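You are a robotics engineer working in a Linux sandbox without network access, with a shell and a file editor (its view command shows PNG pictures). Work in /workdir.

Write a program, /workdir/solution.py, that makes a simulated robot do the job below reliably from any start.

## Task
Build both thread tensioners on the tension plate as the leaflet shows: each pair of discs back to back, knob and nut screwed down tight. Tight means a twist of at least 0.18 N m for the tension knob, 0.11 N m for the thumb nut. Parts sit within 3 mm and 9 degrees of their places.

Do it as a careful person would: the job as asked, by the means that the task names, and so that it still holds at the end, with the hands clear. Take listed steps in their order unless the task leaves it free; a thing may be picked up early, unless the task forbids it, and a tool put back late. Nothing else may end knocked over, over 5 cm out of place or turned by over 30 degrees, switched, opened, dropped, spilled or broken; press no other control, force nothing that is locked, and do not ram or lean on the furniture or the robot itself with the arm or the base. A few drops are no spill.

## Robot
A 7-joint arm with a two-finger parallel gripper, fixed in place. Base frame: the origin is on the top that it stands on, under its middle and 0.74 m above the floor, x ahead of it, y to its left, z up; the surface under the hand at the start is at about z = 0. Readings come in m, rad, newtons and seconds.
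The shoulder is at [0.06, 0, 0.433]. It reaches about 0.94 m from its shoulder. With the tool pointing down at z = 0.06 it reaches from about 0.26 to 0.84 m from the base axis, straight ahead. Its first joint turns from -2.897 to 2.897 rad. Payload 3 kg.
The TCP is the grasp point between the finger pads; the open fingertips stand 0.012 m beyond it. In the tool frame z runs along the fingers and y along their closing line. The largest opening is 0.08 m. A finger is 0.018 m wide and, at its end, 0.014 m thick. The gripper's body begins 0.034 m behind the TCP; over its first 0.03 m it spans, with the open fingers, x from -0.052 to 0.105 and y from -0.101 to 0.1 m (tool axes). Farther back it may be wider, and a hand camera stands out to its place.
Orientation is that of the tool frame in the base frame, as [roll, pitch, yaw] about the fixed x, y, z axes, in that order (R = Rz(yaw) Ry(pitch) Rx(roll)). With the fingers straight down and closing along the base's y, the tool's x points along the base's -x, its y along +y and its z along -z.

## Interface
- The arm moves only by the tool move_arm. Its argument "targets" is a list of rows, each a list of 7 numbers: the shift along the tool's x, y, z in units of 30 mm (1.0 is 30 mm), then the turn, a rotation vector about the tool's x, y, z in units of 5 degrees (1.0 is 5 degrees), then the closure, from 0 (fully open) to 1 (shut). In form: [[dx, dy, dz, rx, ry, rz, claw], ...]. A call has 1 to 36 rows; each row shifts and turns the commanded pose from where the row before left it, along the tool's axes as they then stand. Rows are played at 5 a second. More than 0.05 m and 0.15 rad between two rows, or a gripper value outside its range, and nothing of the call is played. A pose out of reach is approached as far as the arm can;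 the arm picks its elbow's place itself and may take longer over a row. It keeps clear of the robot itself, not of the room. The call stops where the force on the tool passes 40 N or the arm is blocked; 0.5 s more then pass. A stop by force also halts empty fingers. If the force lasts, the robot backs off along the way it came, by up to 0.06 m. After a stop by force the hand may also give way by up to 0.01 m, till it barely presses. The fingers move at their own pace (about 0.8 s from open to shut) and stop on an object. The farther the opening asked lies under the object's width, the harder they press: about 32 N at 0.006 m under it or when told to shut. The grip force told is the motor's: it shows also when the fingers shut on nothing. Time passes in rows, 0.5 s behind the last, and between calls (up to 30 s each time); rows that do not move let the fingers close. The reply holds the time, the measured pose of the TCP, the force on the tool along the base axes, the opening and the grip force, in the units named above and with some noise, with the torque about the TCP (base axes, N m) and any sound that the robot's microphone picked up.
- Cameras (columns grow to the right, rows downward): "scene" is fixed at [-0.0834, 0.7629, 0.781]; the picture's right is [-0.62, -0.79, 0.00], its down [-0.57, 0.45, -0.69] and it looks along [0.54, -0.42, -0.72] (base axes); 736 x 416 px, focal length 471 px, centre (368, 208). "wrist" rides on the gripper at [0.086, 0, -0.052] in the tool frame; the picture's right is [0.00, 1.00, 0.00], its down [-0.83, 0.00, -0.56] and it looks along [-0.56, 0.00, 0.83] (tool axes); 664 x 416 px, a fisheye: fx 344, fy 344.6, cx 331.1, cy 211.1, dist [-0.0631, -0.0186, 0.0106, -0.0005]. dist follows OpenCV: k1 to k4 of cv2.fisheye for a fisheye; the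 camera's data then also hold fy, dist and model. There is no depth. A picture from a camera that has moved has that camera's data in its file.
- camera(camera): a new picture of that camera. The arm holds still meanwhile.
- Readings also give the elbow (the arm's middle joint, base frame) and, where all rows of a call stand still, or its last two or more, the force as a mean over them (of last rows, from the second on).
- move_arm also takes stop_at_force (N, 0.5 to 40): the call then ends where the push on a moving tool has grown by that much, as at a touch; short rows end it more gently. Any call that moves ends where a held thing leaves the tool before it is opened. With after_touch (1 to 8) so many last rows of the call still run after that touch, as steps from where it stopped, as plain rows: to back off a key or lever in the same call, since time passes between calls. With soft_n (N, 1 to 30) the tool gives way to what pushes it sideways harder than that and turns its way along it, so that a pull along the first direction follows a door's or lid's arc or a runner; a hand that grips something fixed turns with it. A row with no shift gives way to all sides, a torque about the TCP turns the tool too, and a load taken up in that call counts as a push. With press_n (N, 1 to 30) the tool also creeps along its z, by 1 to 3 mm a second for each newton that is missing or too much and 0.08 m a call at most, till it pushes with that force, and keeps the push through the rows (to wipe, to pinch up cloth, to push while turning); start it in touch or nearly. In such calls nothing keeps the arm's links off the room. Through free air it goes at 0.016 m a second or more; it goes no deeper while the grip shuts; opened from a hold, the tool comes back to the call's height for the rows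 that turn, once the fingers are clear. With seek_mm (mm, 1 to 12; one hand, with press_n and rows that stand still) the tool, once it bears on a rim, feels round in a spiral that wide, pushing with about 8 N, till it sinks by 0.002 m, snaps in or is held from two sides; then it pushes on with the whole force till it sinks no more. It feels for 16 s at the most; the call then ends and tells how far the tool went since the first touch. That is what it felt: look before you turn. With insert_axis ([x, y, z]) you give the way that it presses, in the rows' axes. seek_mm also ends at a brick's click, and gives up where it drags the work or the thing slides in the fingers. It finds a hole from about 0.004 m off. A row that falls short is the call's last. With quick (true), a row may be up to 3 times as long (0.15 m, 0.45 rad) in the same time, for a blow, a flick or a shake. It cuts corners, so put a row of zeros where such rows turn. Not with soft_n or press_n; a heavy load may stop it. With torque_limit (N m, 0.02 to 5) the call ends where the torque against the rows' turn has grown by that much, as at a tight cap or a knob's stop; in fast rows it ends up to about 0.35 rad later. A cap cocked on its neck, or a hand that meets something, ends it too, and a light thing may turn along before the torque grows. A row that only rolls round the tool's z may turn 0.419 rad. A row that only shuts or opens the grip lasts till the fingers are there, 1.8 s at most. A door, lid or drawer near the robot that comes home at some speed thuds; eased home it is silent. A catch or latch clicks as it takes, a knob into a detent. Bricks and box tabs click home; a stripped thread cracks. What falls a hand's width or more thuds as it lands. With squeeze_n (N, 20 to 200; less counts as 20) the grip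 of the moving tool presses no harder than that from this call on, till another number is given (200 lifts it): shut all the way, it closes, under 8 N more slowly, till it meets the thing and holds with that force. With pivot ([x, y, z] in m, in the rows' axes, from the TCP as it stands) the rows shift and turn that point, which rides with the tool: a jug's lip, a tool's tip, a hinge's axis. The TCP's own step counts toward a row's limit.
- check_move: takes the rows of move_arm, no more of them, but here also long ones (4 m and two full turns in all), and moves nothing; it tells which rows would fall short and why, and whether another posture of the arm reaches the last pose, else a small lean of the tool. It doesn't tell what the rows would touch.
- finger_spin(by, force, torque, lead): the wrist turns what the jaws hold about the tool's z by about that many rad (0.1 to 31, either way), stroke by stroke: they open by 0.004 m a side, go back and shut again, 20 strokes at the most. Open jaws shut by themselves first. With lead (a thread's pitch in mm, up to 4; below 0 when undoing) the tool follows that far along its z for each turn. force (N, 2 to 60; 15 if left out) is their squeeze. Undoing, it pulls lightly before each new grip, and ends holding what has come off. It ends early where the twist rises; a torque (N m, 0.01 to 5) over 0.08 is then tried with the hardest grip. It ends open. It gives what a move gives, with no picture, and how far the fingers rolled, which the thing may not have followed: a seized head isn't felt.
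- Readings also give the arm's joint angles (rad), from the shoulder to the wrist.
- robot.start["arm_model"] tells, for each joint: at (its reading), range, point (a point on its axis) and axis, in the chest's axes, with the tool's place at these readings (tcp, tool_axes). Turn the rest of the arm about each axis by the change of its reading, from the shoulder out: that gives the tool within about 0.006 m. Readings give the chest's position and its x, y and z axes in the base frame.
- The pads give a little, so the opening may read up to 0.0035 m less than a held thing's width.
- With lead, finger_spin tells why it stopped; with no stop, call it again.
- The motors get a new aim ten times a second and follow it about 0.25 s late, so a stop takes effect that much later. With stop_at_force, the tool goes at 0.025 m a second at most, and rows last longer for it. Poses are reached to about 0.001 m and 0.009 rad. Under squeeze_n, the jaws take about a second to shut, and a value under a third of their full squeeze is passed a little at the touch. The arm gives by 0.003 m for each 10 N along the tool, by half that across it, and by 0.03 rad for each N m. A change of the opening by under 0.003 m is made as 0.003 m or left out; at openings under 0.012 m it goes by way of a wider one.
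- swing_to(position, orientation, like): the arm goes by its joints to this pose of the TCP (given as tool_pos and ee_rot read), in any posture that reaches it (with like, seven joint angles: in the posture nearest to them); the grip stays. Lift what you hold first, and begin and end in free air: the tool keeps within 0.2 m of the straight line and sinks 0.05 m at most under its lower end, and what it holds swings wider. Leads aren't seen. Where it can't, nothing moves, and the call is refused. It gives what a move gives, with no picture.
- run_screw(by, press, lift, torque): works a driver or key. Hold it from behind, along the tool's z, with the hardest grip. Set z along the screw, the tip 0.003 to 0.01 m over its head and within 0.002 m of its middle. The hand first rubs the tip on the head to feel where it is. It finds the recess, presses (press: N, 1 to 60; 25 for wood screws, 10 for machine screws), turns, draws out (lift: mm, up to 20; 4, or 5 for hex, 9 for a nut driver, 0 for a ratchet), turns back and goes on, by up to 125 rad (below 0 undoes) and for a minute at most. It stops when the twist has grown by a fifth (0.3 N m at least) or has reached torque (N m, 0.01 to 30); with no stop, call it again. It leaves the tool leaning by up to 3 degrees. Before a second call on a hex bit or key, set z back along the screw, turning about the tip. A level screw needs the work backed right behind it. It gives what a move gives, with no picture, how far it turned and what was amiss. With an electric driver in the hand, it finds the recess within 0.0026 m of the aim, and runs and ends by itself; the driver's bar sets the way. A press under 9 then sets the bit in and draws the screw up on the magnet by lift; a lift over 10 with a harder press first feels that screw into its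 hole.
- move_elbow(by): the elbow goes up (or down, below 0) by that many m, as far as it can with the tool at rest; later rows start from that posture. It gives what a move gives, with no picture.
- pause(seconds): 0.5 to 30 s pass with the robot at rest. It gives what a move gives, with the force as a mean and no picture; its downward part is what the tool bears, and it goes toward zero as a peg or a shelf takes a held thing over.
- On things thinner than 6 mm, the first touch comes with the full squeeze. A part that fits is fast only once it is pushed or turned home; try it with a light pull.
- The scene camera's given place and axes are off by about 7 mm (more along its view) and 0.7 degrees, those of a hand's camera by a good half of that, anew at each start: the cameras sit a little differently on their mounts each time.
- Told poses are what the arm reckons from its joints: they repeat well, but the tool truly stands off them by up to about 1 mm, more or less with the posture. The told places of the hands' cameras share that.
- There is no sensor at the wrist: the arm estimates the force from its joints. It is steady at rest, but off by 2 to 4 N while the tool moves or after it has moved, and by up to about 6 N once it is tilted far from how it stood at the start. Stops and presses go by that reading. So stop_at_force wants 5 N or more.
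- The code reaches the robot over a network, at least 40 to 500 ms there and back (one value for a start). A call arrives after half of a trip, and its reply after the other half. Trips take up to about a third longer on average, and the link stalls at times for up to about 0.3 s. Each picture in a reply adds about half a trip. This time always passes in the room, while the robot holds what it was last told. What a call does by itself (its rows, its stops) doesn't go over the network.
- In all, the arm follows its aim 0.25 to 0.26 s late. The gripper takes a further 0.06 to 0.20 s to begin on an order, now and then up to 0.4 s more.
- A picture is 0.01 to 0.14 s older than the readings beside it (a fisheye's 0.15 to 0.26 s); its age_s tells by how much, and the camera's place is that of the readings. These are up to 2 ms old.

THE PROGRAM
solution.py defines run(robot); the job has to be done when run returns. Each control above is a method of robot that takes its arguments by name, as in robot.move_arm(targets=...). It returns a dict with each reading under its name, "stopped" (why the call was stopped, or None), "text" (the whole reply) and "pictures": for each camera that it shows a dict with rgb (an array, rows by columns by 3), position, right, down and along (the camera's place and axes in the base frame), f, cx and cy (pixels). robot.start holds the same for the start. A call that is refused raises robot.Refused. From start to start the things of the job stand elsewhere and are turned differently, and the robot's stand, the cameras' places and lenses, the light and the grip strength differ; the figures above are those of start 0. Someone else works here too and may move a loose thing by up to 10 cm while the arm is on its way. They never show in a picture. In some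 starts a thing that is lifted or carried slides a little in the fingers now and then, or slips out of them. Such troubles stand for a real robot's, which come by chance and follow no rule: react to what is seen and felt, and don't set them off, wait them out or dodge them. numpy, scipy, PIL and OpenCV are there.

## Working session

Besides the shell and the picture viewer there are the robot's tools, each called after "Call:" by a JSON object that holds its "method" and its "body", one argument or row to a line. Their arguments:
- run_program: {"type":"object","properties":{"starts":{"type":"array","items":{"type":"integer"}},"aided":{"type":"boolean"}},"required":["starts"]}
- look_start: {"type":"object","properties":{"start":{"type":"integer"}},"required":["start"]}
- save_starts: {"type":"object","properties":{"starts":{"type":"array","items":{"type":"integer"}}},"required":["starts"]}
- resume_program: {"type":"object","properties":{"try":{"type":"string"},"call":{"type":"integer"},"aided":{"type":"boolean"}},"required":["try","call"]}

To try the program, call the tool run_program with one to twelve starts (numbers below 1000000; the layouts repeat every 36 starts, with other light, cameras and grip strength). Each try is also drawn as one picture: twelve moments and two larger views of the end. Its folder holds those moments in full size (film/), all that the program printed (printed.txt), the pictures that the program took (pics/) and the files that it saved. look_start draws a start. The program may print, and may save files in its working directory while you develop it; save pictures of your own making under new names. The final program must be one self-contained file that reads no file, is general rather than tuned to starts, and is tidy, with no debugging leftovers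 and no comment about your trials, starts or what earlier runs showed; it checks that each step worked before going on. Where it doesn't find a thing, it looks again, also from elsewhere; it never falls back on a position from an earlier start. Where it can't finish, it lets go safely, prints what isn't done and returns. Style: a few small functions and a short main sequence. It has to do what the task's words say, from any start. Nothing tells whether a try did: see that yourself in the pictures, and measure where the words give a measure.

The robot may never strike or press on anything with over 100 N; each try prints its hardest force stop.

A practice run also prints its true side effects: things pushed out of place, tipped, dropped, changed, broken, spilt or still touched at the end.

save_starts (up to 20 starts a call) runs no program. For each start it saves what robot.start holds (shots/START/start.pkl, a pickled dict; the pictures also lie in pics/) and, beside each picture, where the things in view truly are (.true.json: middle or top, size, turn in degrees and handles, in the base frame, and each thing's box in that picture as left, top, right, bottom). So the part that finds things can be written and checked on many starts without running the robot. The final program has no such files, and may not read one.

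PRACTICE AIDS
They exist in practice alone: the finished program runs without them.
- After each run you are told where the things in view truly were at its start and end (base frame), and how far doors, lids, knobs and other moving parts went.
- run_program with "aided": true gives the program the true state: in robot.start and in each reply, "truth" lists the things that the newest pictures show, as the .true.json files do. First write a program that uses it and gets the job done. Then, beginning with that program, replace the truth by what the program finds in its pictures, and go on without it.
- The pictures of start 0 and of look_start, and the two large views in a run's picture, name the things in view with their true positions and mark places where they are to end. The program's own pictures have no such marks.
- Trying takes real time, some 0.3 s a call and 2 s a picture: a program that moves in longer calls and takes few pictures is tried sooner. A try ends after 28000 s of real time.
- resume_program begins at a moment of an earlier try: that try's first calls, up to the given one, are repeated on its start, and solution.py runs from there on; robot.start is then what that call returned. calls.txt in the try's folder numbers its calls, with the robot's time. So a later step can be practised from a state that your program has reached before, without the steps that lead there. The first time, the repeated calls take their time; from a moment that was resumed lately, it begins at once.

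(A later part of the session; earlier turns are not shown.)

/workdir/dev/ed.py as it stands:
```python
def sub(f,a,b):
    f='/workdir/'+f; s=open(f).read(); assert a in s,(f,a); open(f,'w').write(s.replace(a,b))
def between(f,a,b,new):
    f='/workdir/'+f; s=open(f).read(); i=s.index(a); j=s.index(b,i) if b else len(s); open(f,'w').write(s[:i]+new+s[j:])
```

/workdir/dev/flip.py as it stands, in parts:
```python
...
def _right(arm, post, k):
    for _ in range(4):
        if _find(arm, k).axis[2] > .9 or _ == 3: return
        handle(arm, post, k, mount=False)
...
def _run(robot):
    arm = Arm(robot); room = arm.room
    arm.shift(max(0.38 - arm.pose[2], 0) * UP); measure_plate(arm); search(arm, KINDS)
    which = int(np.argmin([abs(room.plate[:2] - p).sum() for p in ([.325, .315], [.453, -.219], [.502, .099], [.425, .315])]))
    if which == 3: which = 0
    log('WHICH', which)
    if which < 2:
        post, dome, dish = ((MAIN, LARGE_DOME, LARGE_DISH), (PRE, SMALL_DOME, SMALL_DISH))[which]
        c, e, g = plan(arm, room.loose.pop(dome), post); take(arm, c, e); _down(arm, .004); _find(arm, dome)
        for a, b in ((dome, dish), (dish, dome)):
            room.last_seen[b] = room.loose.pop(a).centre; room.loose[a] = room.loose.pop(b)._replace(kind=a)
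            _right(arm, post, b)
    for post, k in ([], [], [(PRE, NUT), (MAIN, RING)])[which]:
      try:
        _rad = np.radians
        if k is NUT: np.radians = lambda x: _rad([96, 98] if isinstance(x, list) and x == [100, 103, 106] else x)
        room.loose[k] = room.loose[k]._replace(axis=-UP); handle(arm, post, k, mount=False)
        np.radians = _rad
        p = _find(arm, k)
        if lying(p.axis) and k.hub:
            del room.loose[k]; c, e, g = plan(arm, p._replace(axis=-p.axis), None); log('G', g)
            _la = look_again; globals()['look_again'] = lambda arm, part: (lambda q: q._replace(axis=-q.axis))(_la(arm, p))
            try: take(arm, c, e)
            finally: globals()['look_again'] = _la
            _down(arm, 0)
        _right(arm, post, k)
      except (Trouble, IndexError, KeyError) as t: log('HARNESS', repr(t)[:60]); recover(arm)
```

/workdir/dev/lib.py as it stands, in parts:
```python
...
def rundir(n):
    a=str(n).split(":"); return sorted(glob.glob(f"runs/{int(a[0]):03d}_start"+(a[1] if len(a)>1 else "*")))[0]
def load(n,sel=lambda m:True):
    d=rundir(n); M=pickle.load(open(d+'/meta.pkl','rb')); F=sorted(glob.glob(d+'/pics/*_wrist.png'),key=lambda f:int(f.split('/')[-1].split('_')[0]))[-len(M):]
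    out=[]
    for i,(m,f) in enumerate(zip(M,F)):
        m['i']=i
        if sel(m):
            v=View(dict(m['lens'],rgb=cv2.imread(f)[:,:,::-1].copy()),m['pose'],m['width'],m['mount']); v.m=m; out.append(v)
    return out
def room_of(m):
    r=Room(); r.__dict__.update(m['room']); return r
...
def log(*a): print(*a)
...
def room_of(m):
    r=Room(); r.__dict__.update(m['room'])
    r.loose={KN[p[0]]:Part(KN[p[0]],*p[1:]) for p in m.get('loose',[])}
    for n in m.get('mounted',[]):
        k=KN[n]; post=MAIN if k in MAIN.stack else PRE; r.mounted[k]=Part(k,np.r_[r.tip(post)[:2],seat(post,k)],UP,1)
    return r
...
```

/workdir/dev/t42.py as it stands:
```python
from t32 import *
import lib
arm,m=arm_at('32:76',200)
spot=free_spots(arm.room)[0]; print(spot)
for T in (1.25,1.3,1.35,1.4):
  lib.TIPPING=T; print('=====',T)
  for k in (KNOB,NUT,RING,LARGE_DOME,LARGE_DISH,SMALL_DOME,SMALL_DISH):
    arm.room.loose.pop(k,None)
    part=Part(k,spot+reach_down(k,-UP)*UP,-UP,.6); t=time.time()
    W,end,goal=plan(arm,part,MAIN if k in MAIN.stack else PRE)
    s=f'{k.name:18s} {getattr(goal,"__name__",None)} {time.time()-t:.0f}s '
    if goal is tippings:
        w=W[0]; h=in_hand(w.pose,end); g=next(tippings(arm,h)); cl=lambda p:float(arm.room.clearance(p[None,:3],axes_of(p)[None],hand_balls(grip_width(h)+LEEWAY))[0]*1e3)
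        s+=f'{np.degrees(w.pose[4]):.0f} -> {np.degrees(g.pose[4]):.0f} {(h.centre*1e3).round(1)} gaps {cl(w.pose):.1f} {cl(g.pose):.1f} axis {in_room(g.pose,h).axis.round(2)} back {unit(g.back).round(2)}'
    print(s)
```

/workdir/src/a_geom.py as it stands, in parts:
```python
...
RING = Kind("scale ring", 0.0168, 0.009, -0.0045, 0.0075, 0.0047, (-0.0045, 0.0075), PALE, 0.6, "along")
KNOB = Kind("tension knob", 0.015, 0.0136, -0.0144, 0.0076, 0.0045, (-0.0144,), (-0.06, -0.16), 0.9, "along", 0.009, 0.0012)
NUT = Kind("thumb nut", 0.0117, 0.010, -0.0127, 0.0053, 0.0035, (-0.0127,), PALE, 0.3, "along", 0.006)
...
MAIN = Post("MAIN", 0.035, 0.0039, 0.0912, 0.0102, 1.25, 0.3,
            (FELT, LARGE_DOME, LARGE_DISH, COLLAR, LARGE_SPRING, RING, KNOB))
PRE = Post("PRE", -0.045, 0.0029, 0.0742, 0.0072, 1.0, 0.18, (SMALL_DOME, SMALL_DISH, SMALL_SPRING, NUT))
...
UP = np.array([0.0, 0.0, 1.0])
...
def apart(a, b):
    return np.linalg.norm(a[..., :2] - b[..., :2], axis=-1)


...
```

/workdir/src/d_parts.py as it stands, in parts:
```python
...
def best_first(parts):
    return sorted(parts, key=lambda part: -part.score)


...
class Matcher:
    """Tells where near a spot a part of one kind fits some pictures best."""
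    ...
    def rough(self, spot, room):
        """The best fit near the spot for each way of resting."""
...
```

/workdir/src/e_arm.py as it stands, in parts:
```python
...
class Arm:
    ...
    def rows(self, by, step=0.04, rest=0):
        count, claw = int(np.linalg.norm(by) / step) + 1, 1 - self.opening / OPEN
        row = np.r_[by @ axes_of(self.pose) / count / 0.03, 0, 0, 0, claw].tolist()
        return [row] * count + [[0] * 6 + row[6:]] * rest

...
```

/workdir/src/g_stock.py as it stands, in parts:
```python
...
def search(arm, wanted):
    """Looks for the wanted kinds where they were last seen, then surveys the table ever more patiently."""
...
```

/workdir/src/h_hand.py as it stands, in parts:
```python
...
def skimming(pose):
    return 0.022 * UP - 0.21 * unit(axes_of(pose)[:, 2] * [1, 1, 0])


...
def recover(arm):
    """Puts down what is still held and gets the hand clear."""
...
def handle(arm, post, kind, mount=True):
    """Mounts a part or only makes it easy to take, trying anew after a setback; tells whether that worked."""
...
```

Call:
{"method": "run_program", "body": {
  "starts": [213,203,219,201],
  "aided": true
}}

```text
start 213: the program ran to its end; ended at 616 s after 383 calls; force stops 0; side effects: none; picture: runs/039_start213/film.png
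truly, at the start (base frame, m): felt washer middle [-0.003, 0.393, 0.021], turned -176.0 degrees; large tension disc middle [0.134, 0.403, 0.017], turned -176.0 degrees; large tension disc middle [0.533, 0.409, 0.021], turned 160.0 degrees; pressure collar middle [0.061, 0.468, 0.023], turned -176.0 degrees; large coil spring middle [0.413, 0.397, 0.008], turned -119.0 degrees; scale ring middle [0.173, 0.422, 0.011], turned -133.0 degrees; small tension disc middle [0.575, 0.32, 0.017], turned 160.0 degrees; small tension disc middle [0.129, 0.472, 0.021], turned -176.0 degrees; small coil spring middle [0.514, 0.324, 0.02], turned 113.0 degrees; tension knob middle [0.159, 0.236, 0.011], turned 168.0 degrees; thumb nut middle [0.455, 0.212, 0.009], turned -128.0 degrees; leaflet middle [0.438, 0.056, 0.133], turned 175.0 degrees
truly, at the end (base frame, m): 
 128    203 WHICH 0
 156    243 STATE lower large disc [275.63 464.91   1.56] [0. 0. 1.] 0.61
 168    261 STATE upper large disc [275.78 465.13   1.73] [ 0.  0. -1.] 0.59
 179    280 TIP upper large disc -0.35
Setback with the upper large disc: the rows must be a list of 1 to 36 entries
 183    287 ASIDE upper large disc
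 216    342 TIP upper large disc -0.34
Setback with the upper large disc: the rows must be a list of 1 to 36 entries
 220    350 ASIDE upper large disc
 236    375 STATE upper large disc [ 86.54 566.76   1.67] [ 0.  0. -1.] 0.61
 248    395 TIP upper large disc -0.35
Setback with the upper large disc: the rows must be a list of 1 to 36 entries
 252    403 ASIDE upper large disc
 279    447 TIP upper large disc -0.35
Setback with the upper large disc: the rows must be a list of 1 to 36 entries
 283    455 ASIDE upper large disc
 302    489 STATE upper large disc [278.66 515.34   2.21] [ 0.  0. -1.] 0.66
 316    512 TIP upper large disc -0.35
Setback with the upper large disc: the rows must be a list of 1 to 36 entries
 320    519 ASIDE upper large disc
 348    565 TIP upper large disc -0.34
Setback with the upper large disc: the rows must be a list of 1 to 36 entries
 352    573 ASIDE upper large disc
 371    606 STATE upper large disc [275.26 515.37   2.19] [-0.  0. -1.] 0.69
 377    616 STATE lower large disc [275.11 515.45   1.58] [0. 0. 1.] 0.61
cpu 114 wall 651 sim 615.5 calls 377 pics 79

start 203: the program ran to its end; ended at 732 s after 378 calls; force stops 1, the hardest at 40 N; side effects: none; picture: runs/039_start203/film.png
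truly, at the start (base frame, m): felt washer middle [0.305, 0.091, 0.021], turned 118.0 degrees; large tension disc middle [0.369, -0.031, 0.017], turned 118.0 degrees; large tension disc middle [0.579, -0.314, 0.021], turned 138.0 degrees; pressure collar middle [0.399, 0.063, 0.023], turned 118.0 degrees; large coil spring middle [0.727, -0.488, 0.008], turned 57.0 degrees; scale ring middle [0.338, 0.139, 0.014], turned -105.0 degrees; small tension disc middle [0.584, -0.413, 0.017], turned 138.0 degrees; small tension disc middle [0.431, 0.002, 0.021], turned 118.0 degrees; small coil spring middle [0.676, -0.454, 0.02], turned 169.0 degrees; tension knob middle [0.457, -0.333, 0.011], turned -16.0 degrees; thumb nut middle [0.679, -0.234, 0.009], turned -36.0 degrees; peg board middle [0.368, 0.047, 0.012], turned 118.0 degrees
truly, at the end (base frame, m): felt washer middle [0.305, 0.091, 0.021], turned 118.0 degrees; large tension disc middle [0.369, -0.031, 0.017], turned 118.0 degrees; large tension disc middle [0.579, -0.314, 0.021], turned 138.0 degrees; pressure collar middle [0.399, 0.063, 0.023], turned 118.0 degrees; large coil spring middle [0.798, -0.525, 0.008], turned 53.0 degrees; scale ring middle [0.338, 0.139, 0.014], turned -105.0 degrees; small tension disc middle [0.53, -0.078, 0.003], turned 168.0 degrees; small tension disc middle [0.431, 0.002, 0.021], turned 118.0 degrees; small coil spring middle [0.676, -0.454, 0.02], turned 169.0 degrees; tension knob middle [0.457, -0.333, 0.011], turned -16.0 degrees; thumb nut middle [0.679, -0.234, 0.009], turned -36.0 degrees; peg board middle [0.368, 0.047, 0.012], turned 118.0 degrees; peg board middle [0.608, -0.387, 0.012], turned 138.0 degrees; leaflet middle [0.235, -0.422, 0.133], turned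 145.0 degrees
 192    344 WHICH 1
 216    384 STATE lower small disc [523.41 -76.77   1.5 ] [0. 0. 1.] 0.75
 228    404 STATE upper small disc [523.35 -76.57   1.39] [ 0.  0. -1.] 0.7
 228    404 EASE False [ 291.47 -343.37  145.5 ]
 232    433 NUDGE [522.7  -77.    18.4   -2.88   0.    -0.  ] [-0.9, 0.3, 0.8] None
 233    435 NUDGE [522.6  -77.    18.4   -2.88   0.    -0.  ] [-0.1, 1.3, 0.6] stopped in row 4: the force on the tool changed by as much as was asked; the commanded pose now lies on the row's line, a
 234    438 NUDGE [565.5  -88.2   16.3   -2.88   0.    -0.  ] [-0.3, 2.5, 0.4] None
 248    465 STATE upper small disc [527.97 -77.64   1.4 ] [ 0.  0. -1.] 0.7
 248    465 EASE False [ 291.47 -343.37  145.5 ]
 252    497 NUDGE [528.4  -78.    18.2    1.31  -0.    -0.  ] [0.6, 0.1, 0.5] stopped in row 10: the force on the tool changed by as much as was asked; the commanded pose now lies on the row's line, a
 253    499 NUDGE [528.2  -78.    18.2    1.31  -0.    -0.  ] [0.0, 0.8, -1.2] stopped in row 5: the force on the tool changed by as much as was asked; the commanded pose now lies on the row's line, a
 254    501 NUDGE [542.7  -81.7   18.5    1.31  -0.    -0.  ] [0.0, 1.6, 1.3] stopped in row 7: the force on the tool changed by as much as was asked; the commanded pose now lies on the row's line, as
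 312    600 STATE upper small disc [529.39 -77.79   1.36] [ 0.  0. -1.] 0.7
 312    600 EASE False [ 291.47 -343.37  145.5 ]
 316    629 NUDGE [529.5  -77.9   18.7   -2.88   0.    -0.  ] [0.8, 1.8, -1.3] None
 317    631 NUDGE [529.6  -77.9   18.5   -2.88   0.    -0.  ] [1.4, 1.4, 0.1] stopped in row 5: the force on the tool changed by as much as was asked; the commanded pose now lies on the row's line, as
 318    632 NUDGE [538.5  -80.4   18.3   -2.88   0.    -0.  ] [0.0, 1.2, 0.2] stopped in row 5: the force on the tool passed its limit at 40 N (the readings are from after the stop); the commanded pos
 372    723 STATE upper small disc [529.86 -77.82   1.36] [ 0.  0. -1.] 0.7
 378    732 STATE lower small disc [530.13 -77.89   1.49] [0. 0. 1.] 0.74
cpu 185 wall 772 sim 732.0 calls 378 pics 109

start 219: the program ran to its end; ended at 945 s after 494 calls; force stops 0; side effects: none; picture: runs/039_start219/film.png
truly, at the start (base frame, m): felt washer middle [0.332, -0.166, 0.021], turned -133.0 degrees; large tension disc middle [0.425, -0.064, 0.017], turned -133.0 degrees; large tension disc middle [0.599, 0.282, 0.021], turned -101.0 degrees; pressure collar middle [0.327, -0.067, 0.023], turned -133.0 degrees; large coil spring middle [0.469, 0.248, 0.008], turned 114.0 degrees; scale ring middle [0.231, -0.206, 0.006], turned 77.0 degrees; small tension disc middle [0.681, 0.336, 0.017], turned -101.0 degrees; small tension disc middle [0.374, -0.017, 0.021], turned -133.0 degrees; small coil spring middle [0.692, 0.172, 0.012], turned 146.0 degrees; tension knob middle [0.341, 0.159, 0.011], turned -146.0 degrees; thumb nut middle [0.788, 0.256, 0.009], turned -1.0 degrees; peg board middle [0.647, 0.343, 0.012], turned -101.0 degrees
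truly, at the end (base frame, m): 
 121    212 WHICH 2
 135    244 TIP thumb nut 0.87
 154    284 STATE thumb nut [397.11 349.41  11.9 ] [ 0.72  0.69 -0.03] 0.34
 154    284 G <function layings at 0x7f34aa116340>
 159    295 HARNESS Trouble('the thumb nut is no longer where it was')
 175    326 TIP scale ring 0.88
Setback with the scale ring: the rows must be a list of 1 to 36 entries
 179    337 ASIDE scale ring
 205    389 TIP scale ring -0.34
Setback with the scale ring: the hand cannot get there
 205    389 ASIDE scale ring
 280    527 STATE scale ring [430.41 319.43   7.88] [ 0.  0. -1.] 0.61
 280    527 STATE scale ring [430.41 319.43   7.88] [ 0.  0. -1.] 0.61
 289    548 TIP scale ring -0.35
Setback with the scale ring: the rows must be a list of 1 to 36 entries
 293    557 ASIDE scale ring
 325    618 TIP scale ring -0.35
Setback with the scale ring: the rows must be a list of 1 to 36 entries
 329    628 ASIDE scale ring
 349    666 STATE scale ring [502.88 381.81   8.13] [ 0.  0. -1.] 0.72
 358    687 TIP scale ring -0.35
Setback with the scale ring: the rows must be a list of 1 to 36 entries
 362    696 ASIDE scale ring
 390    753 TIP scale ring -0.34
Setback with the scale ring: the rows must be a list of 1 to 36 entries
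 394    762 ASIDE scale ring
 413    799 STATE scale ring [502.21 382.78   8.25] [ 0.  0. -1.] 0.75
 427    825 TIP scale ring -0.34
Setback with the scale ring: the rows must be a list of 1 to 36 entries
 431    834 ASIDE scale ring
 464    897 TIP scale ring -0.34
Setback with the scale ring: the rows must be a list of 1 to 36 entries
 468    906 ASIDE scale ring
 487    945 STATE scale ring [502.22 382.93   8.14] [ 0.  0. -1.] 0.74
cpu 189 wall 930 sim 944.6 calls 487 pics 101

start 201: the program ran to its end; ended at 596 s after 366 calls; force stops 2, the hardest at 40 N; side effects: none; picture: runs/039_start201/film.png
truly, at the start (base frame, m): felt washer middle [0.142, 0.387, 0.021], turned -175.0 degrees; large tension disc middle [0.279, 0.399, 0.017], turned -175.0 degrees; large tension disc middle [0.601, 0.309, 0.021], turned 179.0 degrees; pressure collar middle [0.204, 0.463, 0.023], turned -175.0 degrees; large coil spring middle [0.44, 0.227, 0.008], turned 45.0 degrees; scale ring middle [0.167, 0.188, 0.006], turned 171.0 degrees; small tension disc middle [0.669, 0.238, 0.017], turned 179.0 degrees; small tension disc middle [0.273, 0.469, 0.021], turned -175.0 degrees; small coil spring middle [0.658, 0.213, 0.013], turned -23.0 degrees; tension knob middle [0.345, 0.489, 0.011], turned -174.0 degrees; thumb nut middle [0.641, 0.428, 0.009], turned 20.0 degrees; leaflet middle [0.466, 0.037, 0.133], turned -164.0 degrees; peg board middle [0.669, 0.273, 0.012], turned 179.0 degrees
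truly, at the end (base frame, m): large tension disc middle [-0.07, 0.566, 0.003], turned -33.0 degrees; scale ring middle [0.167, 0.188, 0.006], turned 171.0 degrees
 129    214 WHICH 0
 163    268 STATE lower large disc [124.35 565.22   1.69] [0. 0. 1.] 0.41
 175    285 STATE upper large disc [124.54 565.42   1.78] [ 0.  0. -1.] 0.52
 186    303 TIP upper large disc -0.35
Setback with the upper large disc: the rows must be a list of 1 to 36 entries
 190    310 ASIDE upper large disc
Setback with the upper large disc: stopped in row 1: the force on the tool passed its limit at 40 N (the readings are from after the stop); the commanded pose is now the measured one
 220    357 ASIDE upper large disc
 233    381 STATE upper large disc [125.26 565.65   2.38] [-0.  0. -1.] 0.58
Setback with the upper large disc: stopped in row 1: the force on the tool passed its limit at 40 N (the readings are from after the stop); the commanded pose is now the measured one
 270    440 TIP upper large disc -0.34
Setback with the upper large disc: the rows must be a list of 1 to 36 entries
 274    447 ASIDE upper large disc
 290    474 STATE upper large disc [-71.29 564.93   1.71] [ 0.  0. -1.] 0.58
 302    494 TIP upper large disc -0.35
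Setback with the upper large disc: the rows must be a list of 1 to 36 entries
 306    502 ASIDE upper large disc
 336    554 TIP upper large disc -0.34
Setback with the upper large disc: the rows must be a list of 1 to 36 entries
 340    562 ASIDE upper large disc
 356    588 STATE upper large disc [-70.92 566.56   1.72] [ 0.  0. -1.] 0.57
 362    596 STATE lower large disc [-70.48 566.94   1.77] [0. 0. 1.] 0.49
cpu 122 wall 636 sim 595.9 calls 362 pics 79
```

```bash
cd /workdir; p(){ awk -v a=$2 -v b=$3 '$1>=a && $1<=b' runs/039_start$1/log.txt | awk '{$1=$1};1' | cut -c1-130; echo; }; p 201 205 220; p 201 233 246; grep -h "settle force" runs/03[89]*/log.txt | awk '{$1=$1};1' | tr '\n' ';' | cut -c1-1200; echo; grep "inspect.*tension knob 0" runs/032_start109/log.txt; cat > dev/t46.py <<'EOF'
from lib import *
import re
r='32:109'; V=load(r)
l=[l for l in open(rundir(r)+'/log.txt') if re.search('inspect.*tension knob 0',l)][1]
m=re.search(r'inspect (\[.*?\]) (.*?) ([\d.-]+) tilt \d+ (\[.*?\])',l)
spot=np.array(eval(m[1])); vs=[V[i] for i in eval(m[4])]; room=room_of(vs[-1].m); room.loose={}
M=Matcher(KNOB,spot,vs,vs[-1].m['white'])
for f in best_first(M.rough(spot,room))[:12]: print(f.centre,f.axis,round(f.score,3),apart(f.centre,spot))
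EOF
export OMP_NUM_THREADS=1; timeout 200 python3 dev/t46.py
```

```text
206 337 inspect [-0.084, 0.565, 0.01] upper large disc 0.57 tilt 180 [50, 51, 52, 53] ('large tension disc', [-1.1, 0.7, 0.3], 180
206 337 plan tippings [-70.12 566.67 1.79] [ 0. 0. -1.]
211 347 again [0. 0. 0.] 0.57 0.57 unseen 54
218 355 settle force 16.53 [-0.15 0.11 1.09]
219 356 stopped move_arm stopped in row 1: the force on the tool passed its limit at 40 N (the readings are from after the stop); 
219 356 trouble stopped in row 1: the force on the tool passed its limit at 40 N (the readings are from after the stop); the comma
220 357 ASIDE upper large disc

233 381 inspect [0.125, 0.565, 0.002] upper large disc 0.45 tilt 0 [55, 56] ('large tension disc', [-0.8, 0.1, -0.1], 180)
233 381 STATE upper large disc [125.26 565.65 2.38] [-0. 0. -1.] 0.58
233 381 advance upper large disc False
233 381 plan tippings [125.26 565.65 2.38] [-0. 0. -1.]
238 391 again [0. 0. 0.] 0.58 0.58 unseen 57
244 398 stopped move_arm stopped in row 1: the force on the tool passed its limit at 40 N (the readings are from after the stop); 
244 398 trouble stopped in row 1: the force on the tool passed its limit at 40 N (the readings are from after the stop); the comma
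245 400 advance upper large disc False

170 293 settle force 15.21 [ 0.14 -0.06 1.18];169 278 settle force 19.2 [-0.05 0.09 1.11];184 300 settle force 13.07 [-0.3 -0.37 1.1 ];218 355 settle force 16.53 [-0.15 0.11 1.09];268 436 settle force 14.12 [ 0.1 -0.11 1.06];300 491 settle force 14.72 [ 0.22 -0.05 1.18];177 276 settle force 16.03 [-0.3 -0.7 1.15];214 339 settle force 11.67 [0.19 0.41 0.6 ];246 392 settle force 13.88 [-0.01 -0.09 0.91];277 443 settle force 14.55 [-0.09 -0.03 1.24];314 508 settle force 11.27 [0.32 0.37 0.57];346 561 settle force 13.52 [0.23 0.67 1.29];

 102    165 inspect [0.085, -0.489, 0.012] tension knob 0.64 tilt 0 [28, 29] ('tension knob', [-0.1, 0.1, -0.0], 0)Traceback (most recent call last):
  File "/workdir/dev/t46.py", line 4, in <module>
    l=[l for l in open(rundir(r)+'/log.txt') if re.search('inspect.*tension knob 0',l)][1]
      ~~~~~~~~~~~~~~~~~~~~~~~~~~~~~~~~~~~~~~~~~~~~~~~~~~~~~~~~~~~~~~~~~~~~~~~~~~~~~~~~~^^^
IndexError: list index out of range
```

```bash
cd /workdir; grep " inspect " runs/032_start109/log.txt | sed -n 11p; sed -i "s/if re.search('inspect.\*tension knob 0',l)\]\[1\]/if ' inspect ' in l][10]/" dev/t46.py; export OMP_NUM_THREADS=1; timeout 200 python3 dev/t46.py; sed -n 238,246p runs/039_start201/calls.txt | tr '\n' ';'
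```

```text
 122    195 inspect [0.099, -0.483, 0.012] thumb nut 0.14 tilt 88 [28, 29] ('tension knob', [20.9, -2.0, 0.5], 0)
[ 0.084 -0.492  0.015] [0.2588 0.9659 0.    ] 0.139 0.017492855684535905
[ 0.084  -0.4905  0.015 ] [0. 1. 0.] 0.115 0.016770509831248424
[ 0.084  -0.492   0.0162] [0.5792 0.5792 0.5736] 0.115 0.017492855684535905
[ 0.084 -0.492  0.015] [-0.2588 -0.9659  0.    ] 0.115 0.017492855684535905
[ 0.084  -0.492   0.0144] [0. 0. 1.] 0.112 0.017492855684535905
[ 0.0825 -0.489   0.015 ] [-0.2588  0.9659  0.    ] 0.112 0.01755704986607944
[ 0.0825 -0.489   0.0162] [0.7912 0.212  0.5736] 0.112 0.01755704986607944
[ 0.084  -0.492   0.0076] [-0. -0. -1.] 0.108 0.017492855684535905
[ 0.084  -0.492   0.0162] [0.7094 0.4096 0.5736] 0.104 0.017492855684535905
[ 0.084 -0.492  0.015] [-0. -1.  0.] 0.104 0.017492855684535905
[ 0.0855 -0.4935  0.015 ] [0.5   0.866 0.   ] 0.102 0.017102631376487074
[ 0.084  -0.492   0.0162] [0.8192 0.     0.5736] 0.1 0.017492855684535905
238 390.9 s camera;239 392.9 s move_arm;240 395.0 s move_arm;241 395.8 s move_arm;242 396.5 s move_arm;243 397.3 s move_arm;244 398.4 s move_arm;245 399.5 s move_arm;246 400.9 s move_arm;
```

```bash
cd /workdir; cat > /tmp/e.py <<'EOF'
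import sys,re; sys.path.insert(0,'/workdir/dev')
from ed import *
sub('src/h_hand.py','0.022 * UP - 0.21 * unit','0.012 * UP - 0.14 * unit')
sub('src/e_arm.py','count, claw = int(np.linalg.norm(by) / step) + 1, 1','count, claw = min(int(np.linalg.norm(by) / step) + 1, 35), 1')
between('dev/flip.py','    for post, k in ([]',None,'''    for post, k in ([], [], [(MAIN, RING), (PRE, NUT)], [(PRE, NUT), (PRE, NUT)])[which]:
      try:
        _flat = flat; globals()['flat'] = lambda k: True
        room.loose[k] = room.loose[k]._replace(axis=-UP); handle(arm, post, k, mount=False)
        globals()['flat'] = _flat
        _right(arm, post, k)
      except (Trouble, IndexError, KeyError) as t: log('HARNESS', repr(t)[:60]); recover(arm)
''')
sub('dev/flip.py','    if which == 3: which = 0\n','')
EOF
python3 /tmp/e.py; ./build.sh dev/hook.py dev/flip.py; sed -i 's/for T in (1.25,1.3,1.35,1.4):/for T in (1,):/' dev/t42.py; export OMP_NUM_THREADS=1; timeout 300 python3 dev/t42.py
```

```text
1734 solution.py
[0.2249 0.415  0.    ]
===== 1
tension knob       tippings 3s -20 -> 54 [ 3. -0.  9.] gaps 2.7 4.3 axis [-0.25 -0.93 -0.28] back [0.12 0.44 0.89]
thumb nut          tippings 4s -20 -> 54 [ 3.  -0.  10.5] gaps 1.8 1.5 axis [-0.25 -0.93 -0.28] back [0.12 0.44 0.89]
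scale ring         tippings 4s -20 -> 54 [ 3. -0.  9.] gaps 2.6 5.4 axis [ 0.68 -0.68 -0.28] back [-0.7   0.7   0.09]
lower large disc   tippings 3s -20 -> 54 [ 6.   0.  10.5] gaps 2.0 4.2 axis [ 0.68 -0.68 -0.28] back [-0.7   0.7   0.09]
upper large disc   tippings 3s -20 -> 54 [ 6.   0.  10.5] gaps -1.0 4.2 axis [ 0.68 -0.68 -0.28] back [-0.7   0.7   0.09]
lower small disc   tippings 3s -20 -> 54 [ 6.   0.  10.5] gaps 2.0 3.4 axis [ 0.68 -0.68 -0.28] back [-0.7   0.7   0.09]
upper small disc   tippings 3s -20 -> 54 [ 6.   0.  10.5] gaps -1.0 3.4 axis [ 0.68 -0.68 -0.28] back [-0.7   0.7   0.09]
```

Call:
{"method": "run_program", "body": {
  "starts": [213,203,219,201],
  "aided": true
}}

```text
start 213: the program ran to its end; ended at 1062 s after 950 calls; force stops 0; side effects: none; picture: runs/040_start213/film.png
truly, at the start (base frame, m): felt washer middle [-0.003, 0.393, 0.021], turned -176.0 degrees; large tension disc middle [0.134, 0.403, 0.017], turned -176.0 degrees; large tension disc middle [0.533, 0.409, 0.021], turned 160.0 degrees; pressure collar middle [0.061, 0.468, 0.023], turned -176.0 degrees; large coil spring middle [0.413, 0.397, 0.008], turned -119.0 degrees; scale ring middle [0.173, 0.422, 0.011], turned -133.0 degrees; small tension disc middle [0.575, 0.32, 0.017], turned 160.0 degrees; small tension disc middle [0.129, 0.472, 0.021], turned -176.0 degrees; small coil spring middle [0.514, 0.324, 0.02], turned 113.0 degrees; tension knob middle [0.159, 0.236, 0.011], turned 168.0 degrees; thumb nut middle [0.455, 0.212, 0.009], turned -128.0 degrees; leaflet middle [0.438, 0.056, 0.133], turned 175.0 degrees
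truly, at the end (base frame, m): felt washer middle [-0.003, 0.393, 0.021], turned -176.0 degrees; large tension disc middle [0.234, 0.568, 0.003], turned -180.0 degrees; pressure collar middle [0.061, 0.468, 0.023], turned -176.0 degrees; scale ring middle [0.244, 0.436, 0.006], turned -159.0 degrees; small tension disc middle [0.129, 0.472, 0.021], turned -176.0 degrees; tension knob middle [0.159, 0.236, 0.011], turned 168.0 degrees; thumb nut middle [0.455, 0.212, 0.009], turned -128.0 degrees; peg board middle [0.063, 0.433, 0.012], turned -176.0 degrees; peg board middle [0.586, 0.353, 0.012], turned 160.0 degrees
 188    318 WHICH 0
 216    357 STATE lower large disc [323.86 515.35   1.58] [0. 0. 1.] 0.62
 228    376 STATE upper large disc [323.89 515.31   1.68] [ 0.  0. -1.] 0.58
 240    396 TIP upper large disc -0.35
 386    604 STATE upper large disc [224.11 574.49   4.55] [0. 0. 1.] 0.63
 398    623 STATE lower large disc [224.53 574.2    4.57] [ 0.  0. -1.] 0.62
 408    641 TIP lower large disc -0.35
 427    680 STATE lower large disc [253.18 557.12   4.57] [ 0.  0. -1.] 0.63
 441    702 TIP lower large disc -0.35
 577    901 STATE lower large disc [217.02 578.06   4.57] [ 0.  0. -1.] 0.61
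 591    922 TIP lower large disc -0.35
 684   1062 STATE lower large disc [234.55 568.7    4.6 ] [ 0.  0. -1.] 0.62
cpu 179 wall 1008 sim 1061.8 calls 684 pics 129

start 203: the program ran to its end; ended at 865 s after 470 calls; force stops 0; side effects: none; picture: runs/040_start203/film.png
truly, at the start (base frame, m): felt washer middle [0.305, 0.091, 0.021], turned 118.0 degrees; large tension disc middle [0.369, -0.031, 0.017], turned 118.0 degrees; large tension disc middle [0.579, -0.314, 0.021], turned 138.0 degrees; pressure collar middle [0.399, 0.063, 0.023], turned 118.0 degrees; large coil spring middle [0.727, -0.488, 0.008], turned 57.0 degrees; scale ring middle [0.338, 0.139, 0.014], turned -105.0 degrees; small tension disc middle [0.584, -0.413, 0.017], turned 138.0 degrees; small tension disc middle [0.431, 0.002, 0.021], turned 118.0 degrees; small coil spring middle [0.676, -0.454, 0.02], turned 169.0 degrees; tension knob middle [0.457, -0.333, 0.011], turned -16.0 degrees; thumb nut middle [0.679, -0.234, 0.009], turned -36.0 degrees; peg board middle [0.368, 0.047, 0.012], turned 118.0 degrees
truly, at the end (base frame, m): felt washer middle [0.305, 0.091, 0.021], turned 118.0 degrees; large tension disc middle [0.369, -0.031, 0.017], turned 118.0 degrees; large tension disc middle [0.579, -0.314, 0.021], turned 138.0 degrees; pressure collar middle [0.399, 0.063, 0.023], turned 118.0 degrees; large coil spring middle [0.685, -0.566, 0.008], turned 107.0 degrees; scale ring middle [0.338, 0.139, 0.014], turned -105.0 degrees; small tension disc middle [0.528, 0.128, 0.003], turned -129.0 degrees; small tension disc middle [0.431, 0.002, 0.021], turned 118.0 degrees; small coil spring middle [0.676, -0.454, 0.02], turned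 169.0 degrees; tension knob middle [0.457, -0.333, 0.011], turned -16.0 degrees; thumb nut middle [0.679, -0.234, 0.009], turned -36.0 degrees; peg board middle [0.368, 0.047, 0.012], turned 118.0 degrees
 192    346 WHICH 1
 220    390 STATE lower small disc [523.64 -78.28   1.49] [0. 0. 1.] 0.74
 232    412 STATE upper small disc [523.8  -78.14   1.37] [ 0.  0. -1.] 0.69
 243    431 TIP upper small disc -0.35
 292    522 STATE upper small disc [531.68 176.76   4.38] [0. 0. 1.] 0.73
 304    543 STATE lower small disc [531.71 177.44   4.34] [ 0.  0. -1.] 0.69
 316    564 TIP lower small disc -0.35
 372    674 STATE lower small disc [523.67 175.68   4.37] [ 0.  0. -1.] 0.67
 383    694 TIP lower small disc -0.35
 438    803 STATE lower small disc [523.05 166.9    4.39] [ 0.  0. -1.] 0.68
 452    826 TIP lower small disc -0.35
 470    864 STATE lower small disc [528.08 127.43   4.29] [ 0.  0. -1.] 0.67
cpu 153 wall 823 sim 864.2 calls 470 pics 126

start 219: the program ran to its end; ended at 1456 s after 748 calls; force stops 0; side effects: none; picture: runs/040_start219/film.png
truly, at the start (base frame, m): felt washer middle [0.332, -0.166, 0.021], turned -133.0 degrees; large tension disc middle [0.425, -0.064, 0.017], turned -133.0 degrees; large tension disc middle [0.599, 0.282, 0.021], turned -101.0 degrees; pressure collar middle [0.327, -0.067, 0.023], turned -133.0 degrees; large coil spring middle [0.469, 0.248, 0.008], turned 114.0 degrees; scale ring middle [0.231, -0.206, 0.006], turned 77.0 degrees; small tension disc middle [0.681, 0.336, 0.017], turned -101.0 degrees; small tension disc middle [0.374, -0.017, 0.021], turned -133.0 degrees; small coil spring middle [0.692, 0.172, 0.012], turned 146.0 degrees; tension knob middle [0.341, 0.159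, 0.011], turned -146.0 degrees; thumb nut middle [0.788, 0.256, 0.009], turned -1.0 degrees; peg board middle [0.647, 0.343, 0.012], turned -101.0 degrees
truly, at the end (base frame, m): large tension disc middle [0.425, -0.064, 0.017], turned -133.0 degrees; large tension disc middle [0.599, 0.282, 0.021], turned -101.0 degrees; pressure collar middle [0.327, -0.067, 0.023], turned -133.0 degrees; large coil spring middle [0.469, 0.248, 0.008], turned 114.0 degrees; scale ring middle [0.295, 0.393, 0.006], turned 174.0 degrees; small tension disc middle [0.681, 0.336, 0.017], turned -101.0 degrees; small tension disc middle [0.374, -0.017, 0.021], turned -133.0 degrees; small coil spring middle [0.692, 0.172, 0.012], turned 146.0 degrees; tension knob middle [0.429, 0.138, 0.011], turned -146.0 degrees; thumb nut middle [0.338, 0.461, 0.009], turned -74.0 degrees; peg board middle [0.647, 0.343, 0.012], turned -101.0 degrees; peg board middle [0.353, -0.091, 0.012], turned -133.0 degrees; leaflet middle [0.723, -0.159, 0.133], turned -125.0 degrees
 167    310 WHICH 2
 182    338 TIP scale ring -0.35
 237    440 STATE scale ring [294.51 393.7    4.61] [0. 0. 1.] 0.68
 252    470 TIP thumb nut -0.35
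 606   1174 STATE thumb nut [ 597.56 -102.72   12.44] [-0.71  0.31  0.63] 0.39
 618   1206 NUDGE [ 466.2  -202.8    24.2     2.36    0.6     0.  ] [-0.4, -1.7, -1.0] None
 619   1208 NUDGE [ 465.9  -201.9    16.7     2.36    0.6     0.  ] [0.6, -2.0, -0.3] None
 620   1215 NUDGE [ 521.9  -258.     17.8     2.36    0.6    -0.  ] [-1.3, 1.4, 5.5] None
 625   1224 EASE True [ 642.75 -104.98  235.07]
dev limit
cpu 328 wall 1405 sim 1455.8 calls 748 pics 221

start 201: the program ran to its end; ended at 1443 s after 838 calls; force stops 0; side effects: none; picture: runs/040_start201/film.png
truly, at the start (base frame, m): felt washer middle [0.142, 0.387, 0.021], turned -175.0 degrees; large tension disc middle [0.279, 0.399, 0.017], turned -175.0 degrees; large tension disc middle [0.601, 0.309, 0.021], turned 179.0 degrees; pressure collar middle [0.204, 0.463, 0.023], turned -175.0 degrees; large coil spring middle [0.44, 0.227, 0.008], turned 45.0 degrees; scale ring middle [0.167, 0.188, 0.006], turned 171.0 degrees; small tension disc middle [0.669, 0.238, 0.017], turned 179.0 degrees; small tension disc middle [0.273, 0.469, 0.021], turned -175.0 degrees; small coil spring middle [0.658, 0.213, 0.013], turned -23.0 degrees; tension knob middle [0.345, 0.489, 0.011], turned -174.0 degrees; thumb nut middle [0.641, 0.428, 0.009], turned 20.0 degrees; leaflet middle [0.466, 0.037, 0.133], turned -164.0 degrees; peg board middle [0.669, 0.273, 0.012], turned 179.0 degrees
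truly, at the end (base frame, m): felt washer middle [0.142, 0.387, 0.021], turned -175.0 degrees; large tension disc middle [0.279, 0.399, 0.017], turned -175.0 degrees; pressure collar middle [0.204, 0.463, 0.023], turned -175.0 degrees; large coil spring middle [0.44, 0.227, 0.008], turned 45.0 degrees; scale ring middle [0.167, 0.188, 0.006], turned 171.0 degrees; thumb nut middle [0.121, 0.569, 0.012], turned -93.0 degrees; peg board middle [0.208, 0.428, 0.012], turned -175.0 degrees
 126    202 WHICH 3
 140    224 TIP thumb nut -0.35
 240    403 STATE thumb nut [406.3  535.08   5.41] [ 0.  0. -1.] 0.35
 260    433 TIP thumb nut -0.35
 361    626 STATE thumb nut [175.97 570.05  11.97] [-0.89 -0.46 -0.07] 0.33
Setback with the thumb nut: the hand cannot get there
 410    709 ASIDE thumb nut
 438    755 STATE thumb nut [418.17 323.67  40.61] [-0.64 -0.46  0.62] 0.38
 461    800 ASIDE thumb nut
 474    820 STATE thumb nut [123.92 566.65  13.22] [-0.  0.  1.] 0.61
 488    840 TIP thumb nut -0.35
 540    928 STATE thumb nut [ 31.36 588.55   5.4 ] [ 0.  0. -1.] 0.46
 554    951 TIP thumb nut -0.35
 770   1355 STATE thumb nut [124.2  568.11  11.8 ] [-0.81  0.58  0.03] 0.32
Setback with the thumb nut: the thumb nut is no longer where it was
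Setback with the thumb nut: the thumb nut is no longer where it was
 821   1438 STATE thumb nut [123.33 568.29  11.91] [ 0.74 -0.67 -0.04] 0.37
dev limit
cpu 367 wall 1467 sim 1442.9 calls 822 pics 221
```

```bash
cd /workdir && ls -la . src bak dev | head -120 && cat build.sh && wc -l src/*.py
```

```text
.:
total 140
drwxr-xr-x  11 agent agent  4096 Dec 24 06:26 .
drwxr-xr-x  22 root  root   4096 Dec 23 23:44 ..
drwxr-xr-x   2 agent agent  4096 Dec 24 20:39 __pycache__
drwxr-xr-x   2 agent agent  4096 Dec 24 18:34 bak
-rwxr-xr-x   1 agent agent   158 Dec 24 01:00 build.sh
drwxr-xr-x   2 agent agent  4096 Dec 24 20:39 dev
drwxr-xr-x   2 agent agent  4096 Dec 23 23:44 pics
drwxr-xr-x 149 agent agent  4096 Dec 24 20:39 runs
drwxr-xr-x  39 agent agent  4096 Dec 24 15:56 shots
-rw-r--r--   1 agent agent 86622 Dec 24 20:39 solution.py
drwxr-xr-x   2 agent agent  4096 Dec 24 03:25 src
drwxr-xr-x   3 agent agent  4096 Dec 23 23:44 start0
drwxr-xr-x   2 agent agent  4096 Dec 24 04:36 v

bak:
total 536
drwxr-xr-x  2 agent agent  4096 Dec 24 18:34 .
drwxr-xr-x 11 agent agent  4096 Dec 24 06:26 ..
-rw-r--r--  1 agent agent 74337 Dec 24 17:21 clean33.py
-rw-r--r--  1 agent agent 75002 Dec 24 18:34 clean35.py
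-rw-r--r--  1 agent agent 68063 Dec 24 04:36 run17.py
-rw-r--r--  1 agent agent 73919 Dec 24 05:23 run18.py
-rw-r--r--  1 agent agent 75557 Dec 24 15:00 run25.py
-rw-r--r--  1 agent agent 77762 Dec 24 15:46 run26.py
-rw-r--r--  1 agent agent 81884 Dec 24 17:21 run32.py

dev:
total 292
drwxr-xr-x  2 agent agent 4096 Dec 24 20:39 .
drwxr-xr-x 11 agent agent 4096 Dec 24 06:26 ..
-rw-r--r--  1 agent agent 2113 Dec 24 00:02 ba.py
-rw-r--r--  1 agent agent 1850 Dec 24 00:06 ba2.py
-rw-r--r--  1 agent agent 2464 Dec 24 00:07 base.py
-rw-r--r--  1 agent agent 2286 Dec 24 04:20 bench.py
-rw-r--r--  1 agent agent 3880 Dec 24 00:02 cam.py
-rw-r--r--  1 agent agent 1170 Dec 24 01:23 collect.py
-rw-r--r--  1 agent agent  255 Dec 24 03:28 ed.py
-rw-r--r--  1 agent agent 1827 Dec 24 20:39 flip.py
-rw-r--r--  1 agent agent 7819 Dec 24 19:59 hook.py
-rw-r--r--  1 agent agent 1404 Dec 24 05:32 inject.py
-rw-r--r--  1 agent agent 4423 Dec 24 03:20 lib.py
-rw-r--r--  1 agent agent  753 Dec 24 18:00 mem.py
-rw-r--r--  1 agent agent 2379 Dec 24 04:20 mkcases.py
-rw-r--r--  1 agent agent  691 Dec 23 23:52 mont.py
-rw-r--r--  1 agent agent  831 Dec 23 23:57 mount.py
-rw-r--r--  1 agent agent 1508 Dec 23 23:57 mount2.py
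-rw-r--r--  1 agent agent  714 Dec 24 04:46 names.py
-rwxr-xr-x  1 agent agent  237 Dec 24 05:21 q.sh
-rw-r--r--  1 agent agent 1502 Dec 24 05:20 rank.py
-rw-r--r--  1 agent agent  691 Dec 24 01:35 recal.py
-rw-r--r--  1 agent agent  420 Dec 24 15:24 seats.py
-rw-r--r--  1 agent agent  444 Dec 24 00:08 show.py
-rw-r--r--  1 agent agent  796 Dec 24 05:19 sum.py
-rw-r--r--  1 agent agent  962 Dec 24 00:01 t1.py
-rw-r--r--  1 agent agent  733 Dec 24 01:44 t10.py
-rw-r--r--  1 agent agent  435 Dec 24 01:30 t11.py
-rw-r--r--  1 agent agent 1177 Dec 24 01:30 t12.py
-rw-r--r--  1 agent agent  382 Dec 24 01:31 t13.py
-rw-r--r--  1 agent agent 1448 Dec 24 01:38 t14.py
-rw-r--r--  1 agent agent  380 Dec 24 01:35 t15.py
-rw-r--r--  1 agent agent 1062 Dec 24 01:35 t16.py
-rw-r--r--  1 agent agent 1637 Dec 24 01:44 t17.py
-rw-r--r--  1 agent agent  813 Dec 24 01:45 t18.py
-rw-r--r--  1 agent agent 1854 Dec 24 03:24 t19.py
-rw-r--r--  1 agent agent 1170 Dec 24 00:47 t2.py
-rw-r--r--  1 agent agent  636 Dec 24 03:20 t20.py
-rw-r--r--  1 agent agent  997 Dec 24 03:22 t21.py
-rw-r--r--  1 agent agent 1488 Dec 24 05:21 t22.py
-rw-r--r--  1 agent agent  661 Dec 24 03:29 t23.py
-rw-r--r--  1 agent agent  374 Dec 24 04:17 t24.py
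-rw-r--r--  1 agent agent  553 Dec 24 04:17 t25.py
-rw-r--r--  1 agent agent  477 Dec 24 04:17 t26.py
-rw-r--r--  1 agent agent 1310 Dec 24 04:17 t27.py
-rw-r--r--  1 agent agent  776 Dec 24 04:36 t28.py
-rw-r--r--  1 agent agent  829 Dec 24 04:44 t29.py
-rw-r--r--  1 agent agent  699 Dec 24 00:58 t3.py
-rw-r--r--  1 agent agent 1207 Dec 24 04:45 t30.py
-rw-r--r--  1 agent agent  255 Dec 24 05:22 t31.py
-rw-r--r--  1 agent agent  712 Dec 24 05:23 t32.py
-rw-r--r--  1 agent agent  820 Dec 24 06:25 t33.py
-rw-r--r--  1 agent agent  922 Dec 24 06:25 t34.py
-rw-r--r--  1 agent agent  498 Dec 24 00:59 t4.py
-rw-r--r--  1 agent agent 1026 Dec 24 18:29 t40.py
-rw-r--r--  1 agent agent  346 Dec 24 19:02 t41.py
-rw-r--r--  1 agent agent  868 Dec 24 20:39 t42.py
-rw-r--r--  1 agent agent  467 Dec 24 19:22 t43.py
-rw-r--r--  1 agent agent  803 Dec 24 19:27 t44.py
-rw-r--r--  1 agent agent  806 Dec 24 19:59 t45.py
-rw-r--r--  1 agent agent  432 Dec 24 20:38 t46.py
-rw-r--r--  1 agent agent  283 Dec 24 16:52 t47.py
-rw-r--r--  1 agent agent 1089 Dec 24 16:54 t48.py
-rw-r--r--  1 agent agent  427 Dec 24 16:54 t49.py
-rw-r--r--  1 agent agent  399 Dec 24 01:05 t5.py
-rw-r--r--  1 agent agent  818 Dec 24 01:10 t6.py
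-rw-r--r--  1 agent agent 1206 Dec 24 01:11 t7.py
-rw-r--r--  1 agent agent  556 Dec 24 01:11 t8.py
-rw-r--r--  1 agent agent  853 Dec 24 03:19 t9.py
-rw-r--r--  1 agent agent  441 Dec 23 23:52 tr.py
-rw-r--r--  1 agent agent  912 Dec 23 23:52 tr2.py

src:
total 104
drwxr-xr-x  2 agent agent  4096 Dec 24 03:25 .
drwxr-xr-x 11 agent agent  4096 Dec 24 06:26 ..
-rw-r--r--  1 agent agent  6453 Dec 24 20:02 a_geom.py
-rw-r--r--  1 agent agent  7092 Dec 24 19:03 b_view.py
-rw-r--r--  1 agent agent  6287 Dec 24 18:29 c_find.py
-rw-r--r--  1 agent agent  8889 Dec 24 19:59 d_parts.py
-rw-r--r--  1 agent agent 16941 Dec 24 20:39 e_arm.py
-rw-r--r--  1 agent agent  4980 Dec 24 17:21 f_setup.py
-rw-r--r--  1 agent agent  4580 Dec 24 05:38 g_stock.py
-rw-r--r--  1 agent agent 21754 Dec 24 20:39 h_hand.py
#!/bin/bash
# usage: build.sh [extra dev files...]
cd /workdir; cat src/[a-z]_*.py "$@" > solution.py; python3 -m py_compile solution.py && wc -l solution.py
  135 src/a_geom.py
  153 src/b_view.py
  127 src/c_find.py
  176 src/d_parts.py
  310 src/e_arm.py
   97 src/f_setup.py
   86 src/g_stock.py
  494 src/h_hand.py
 1578 total
```

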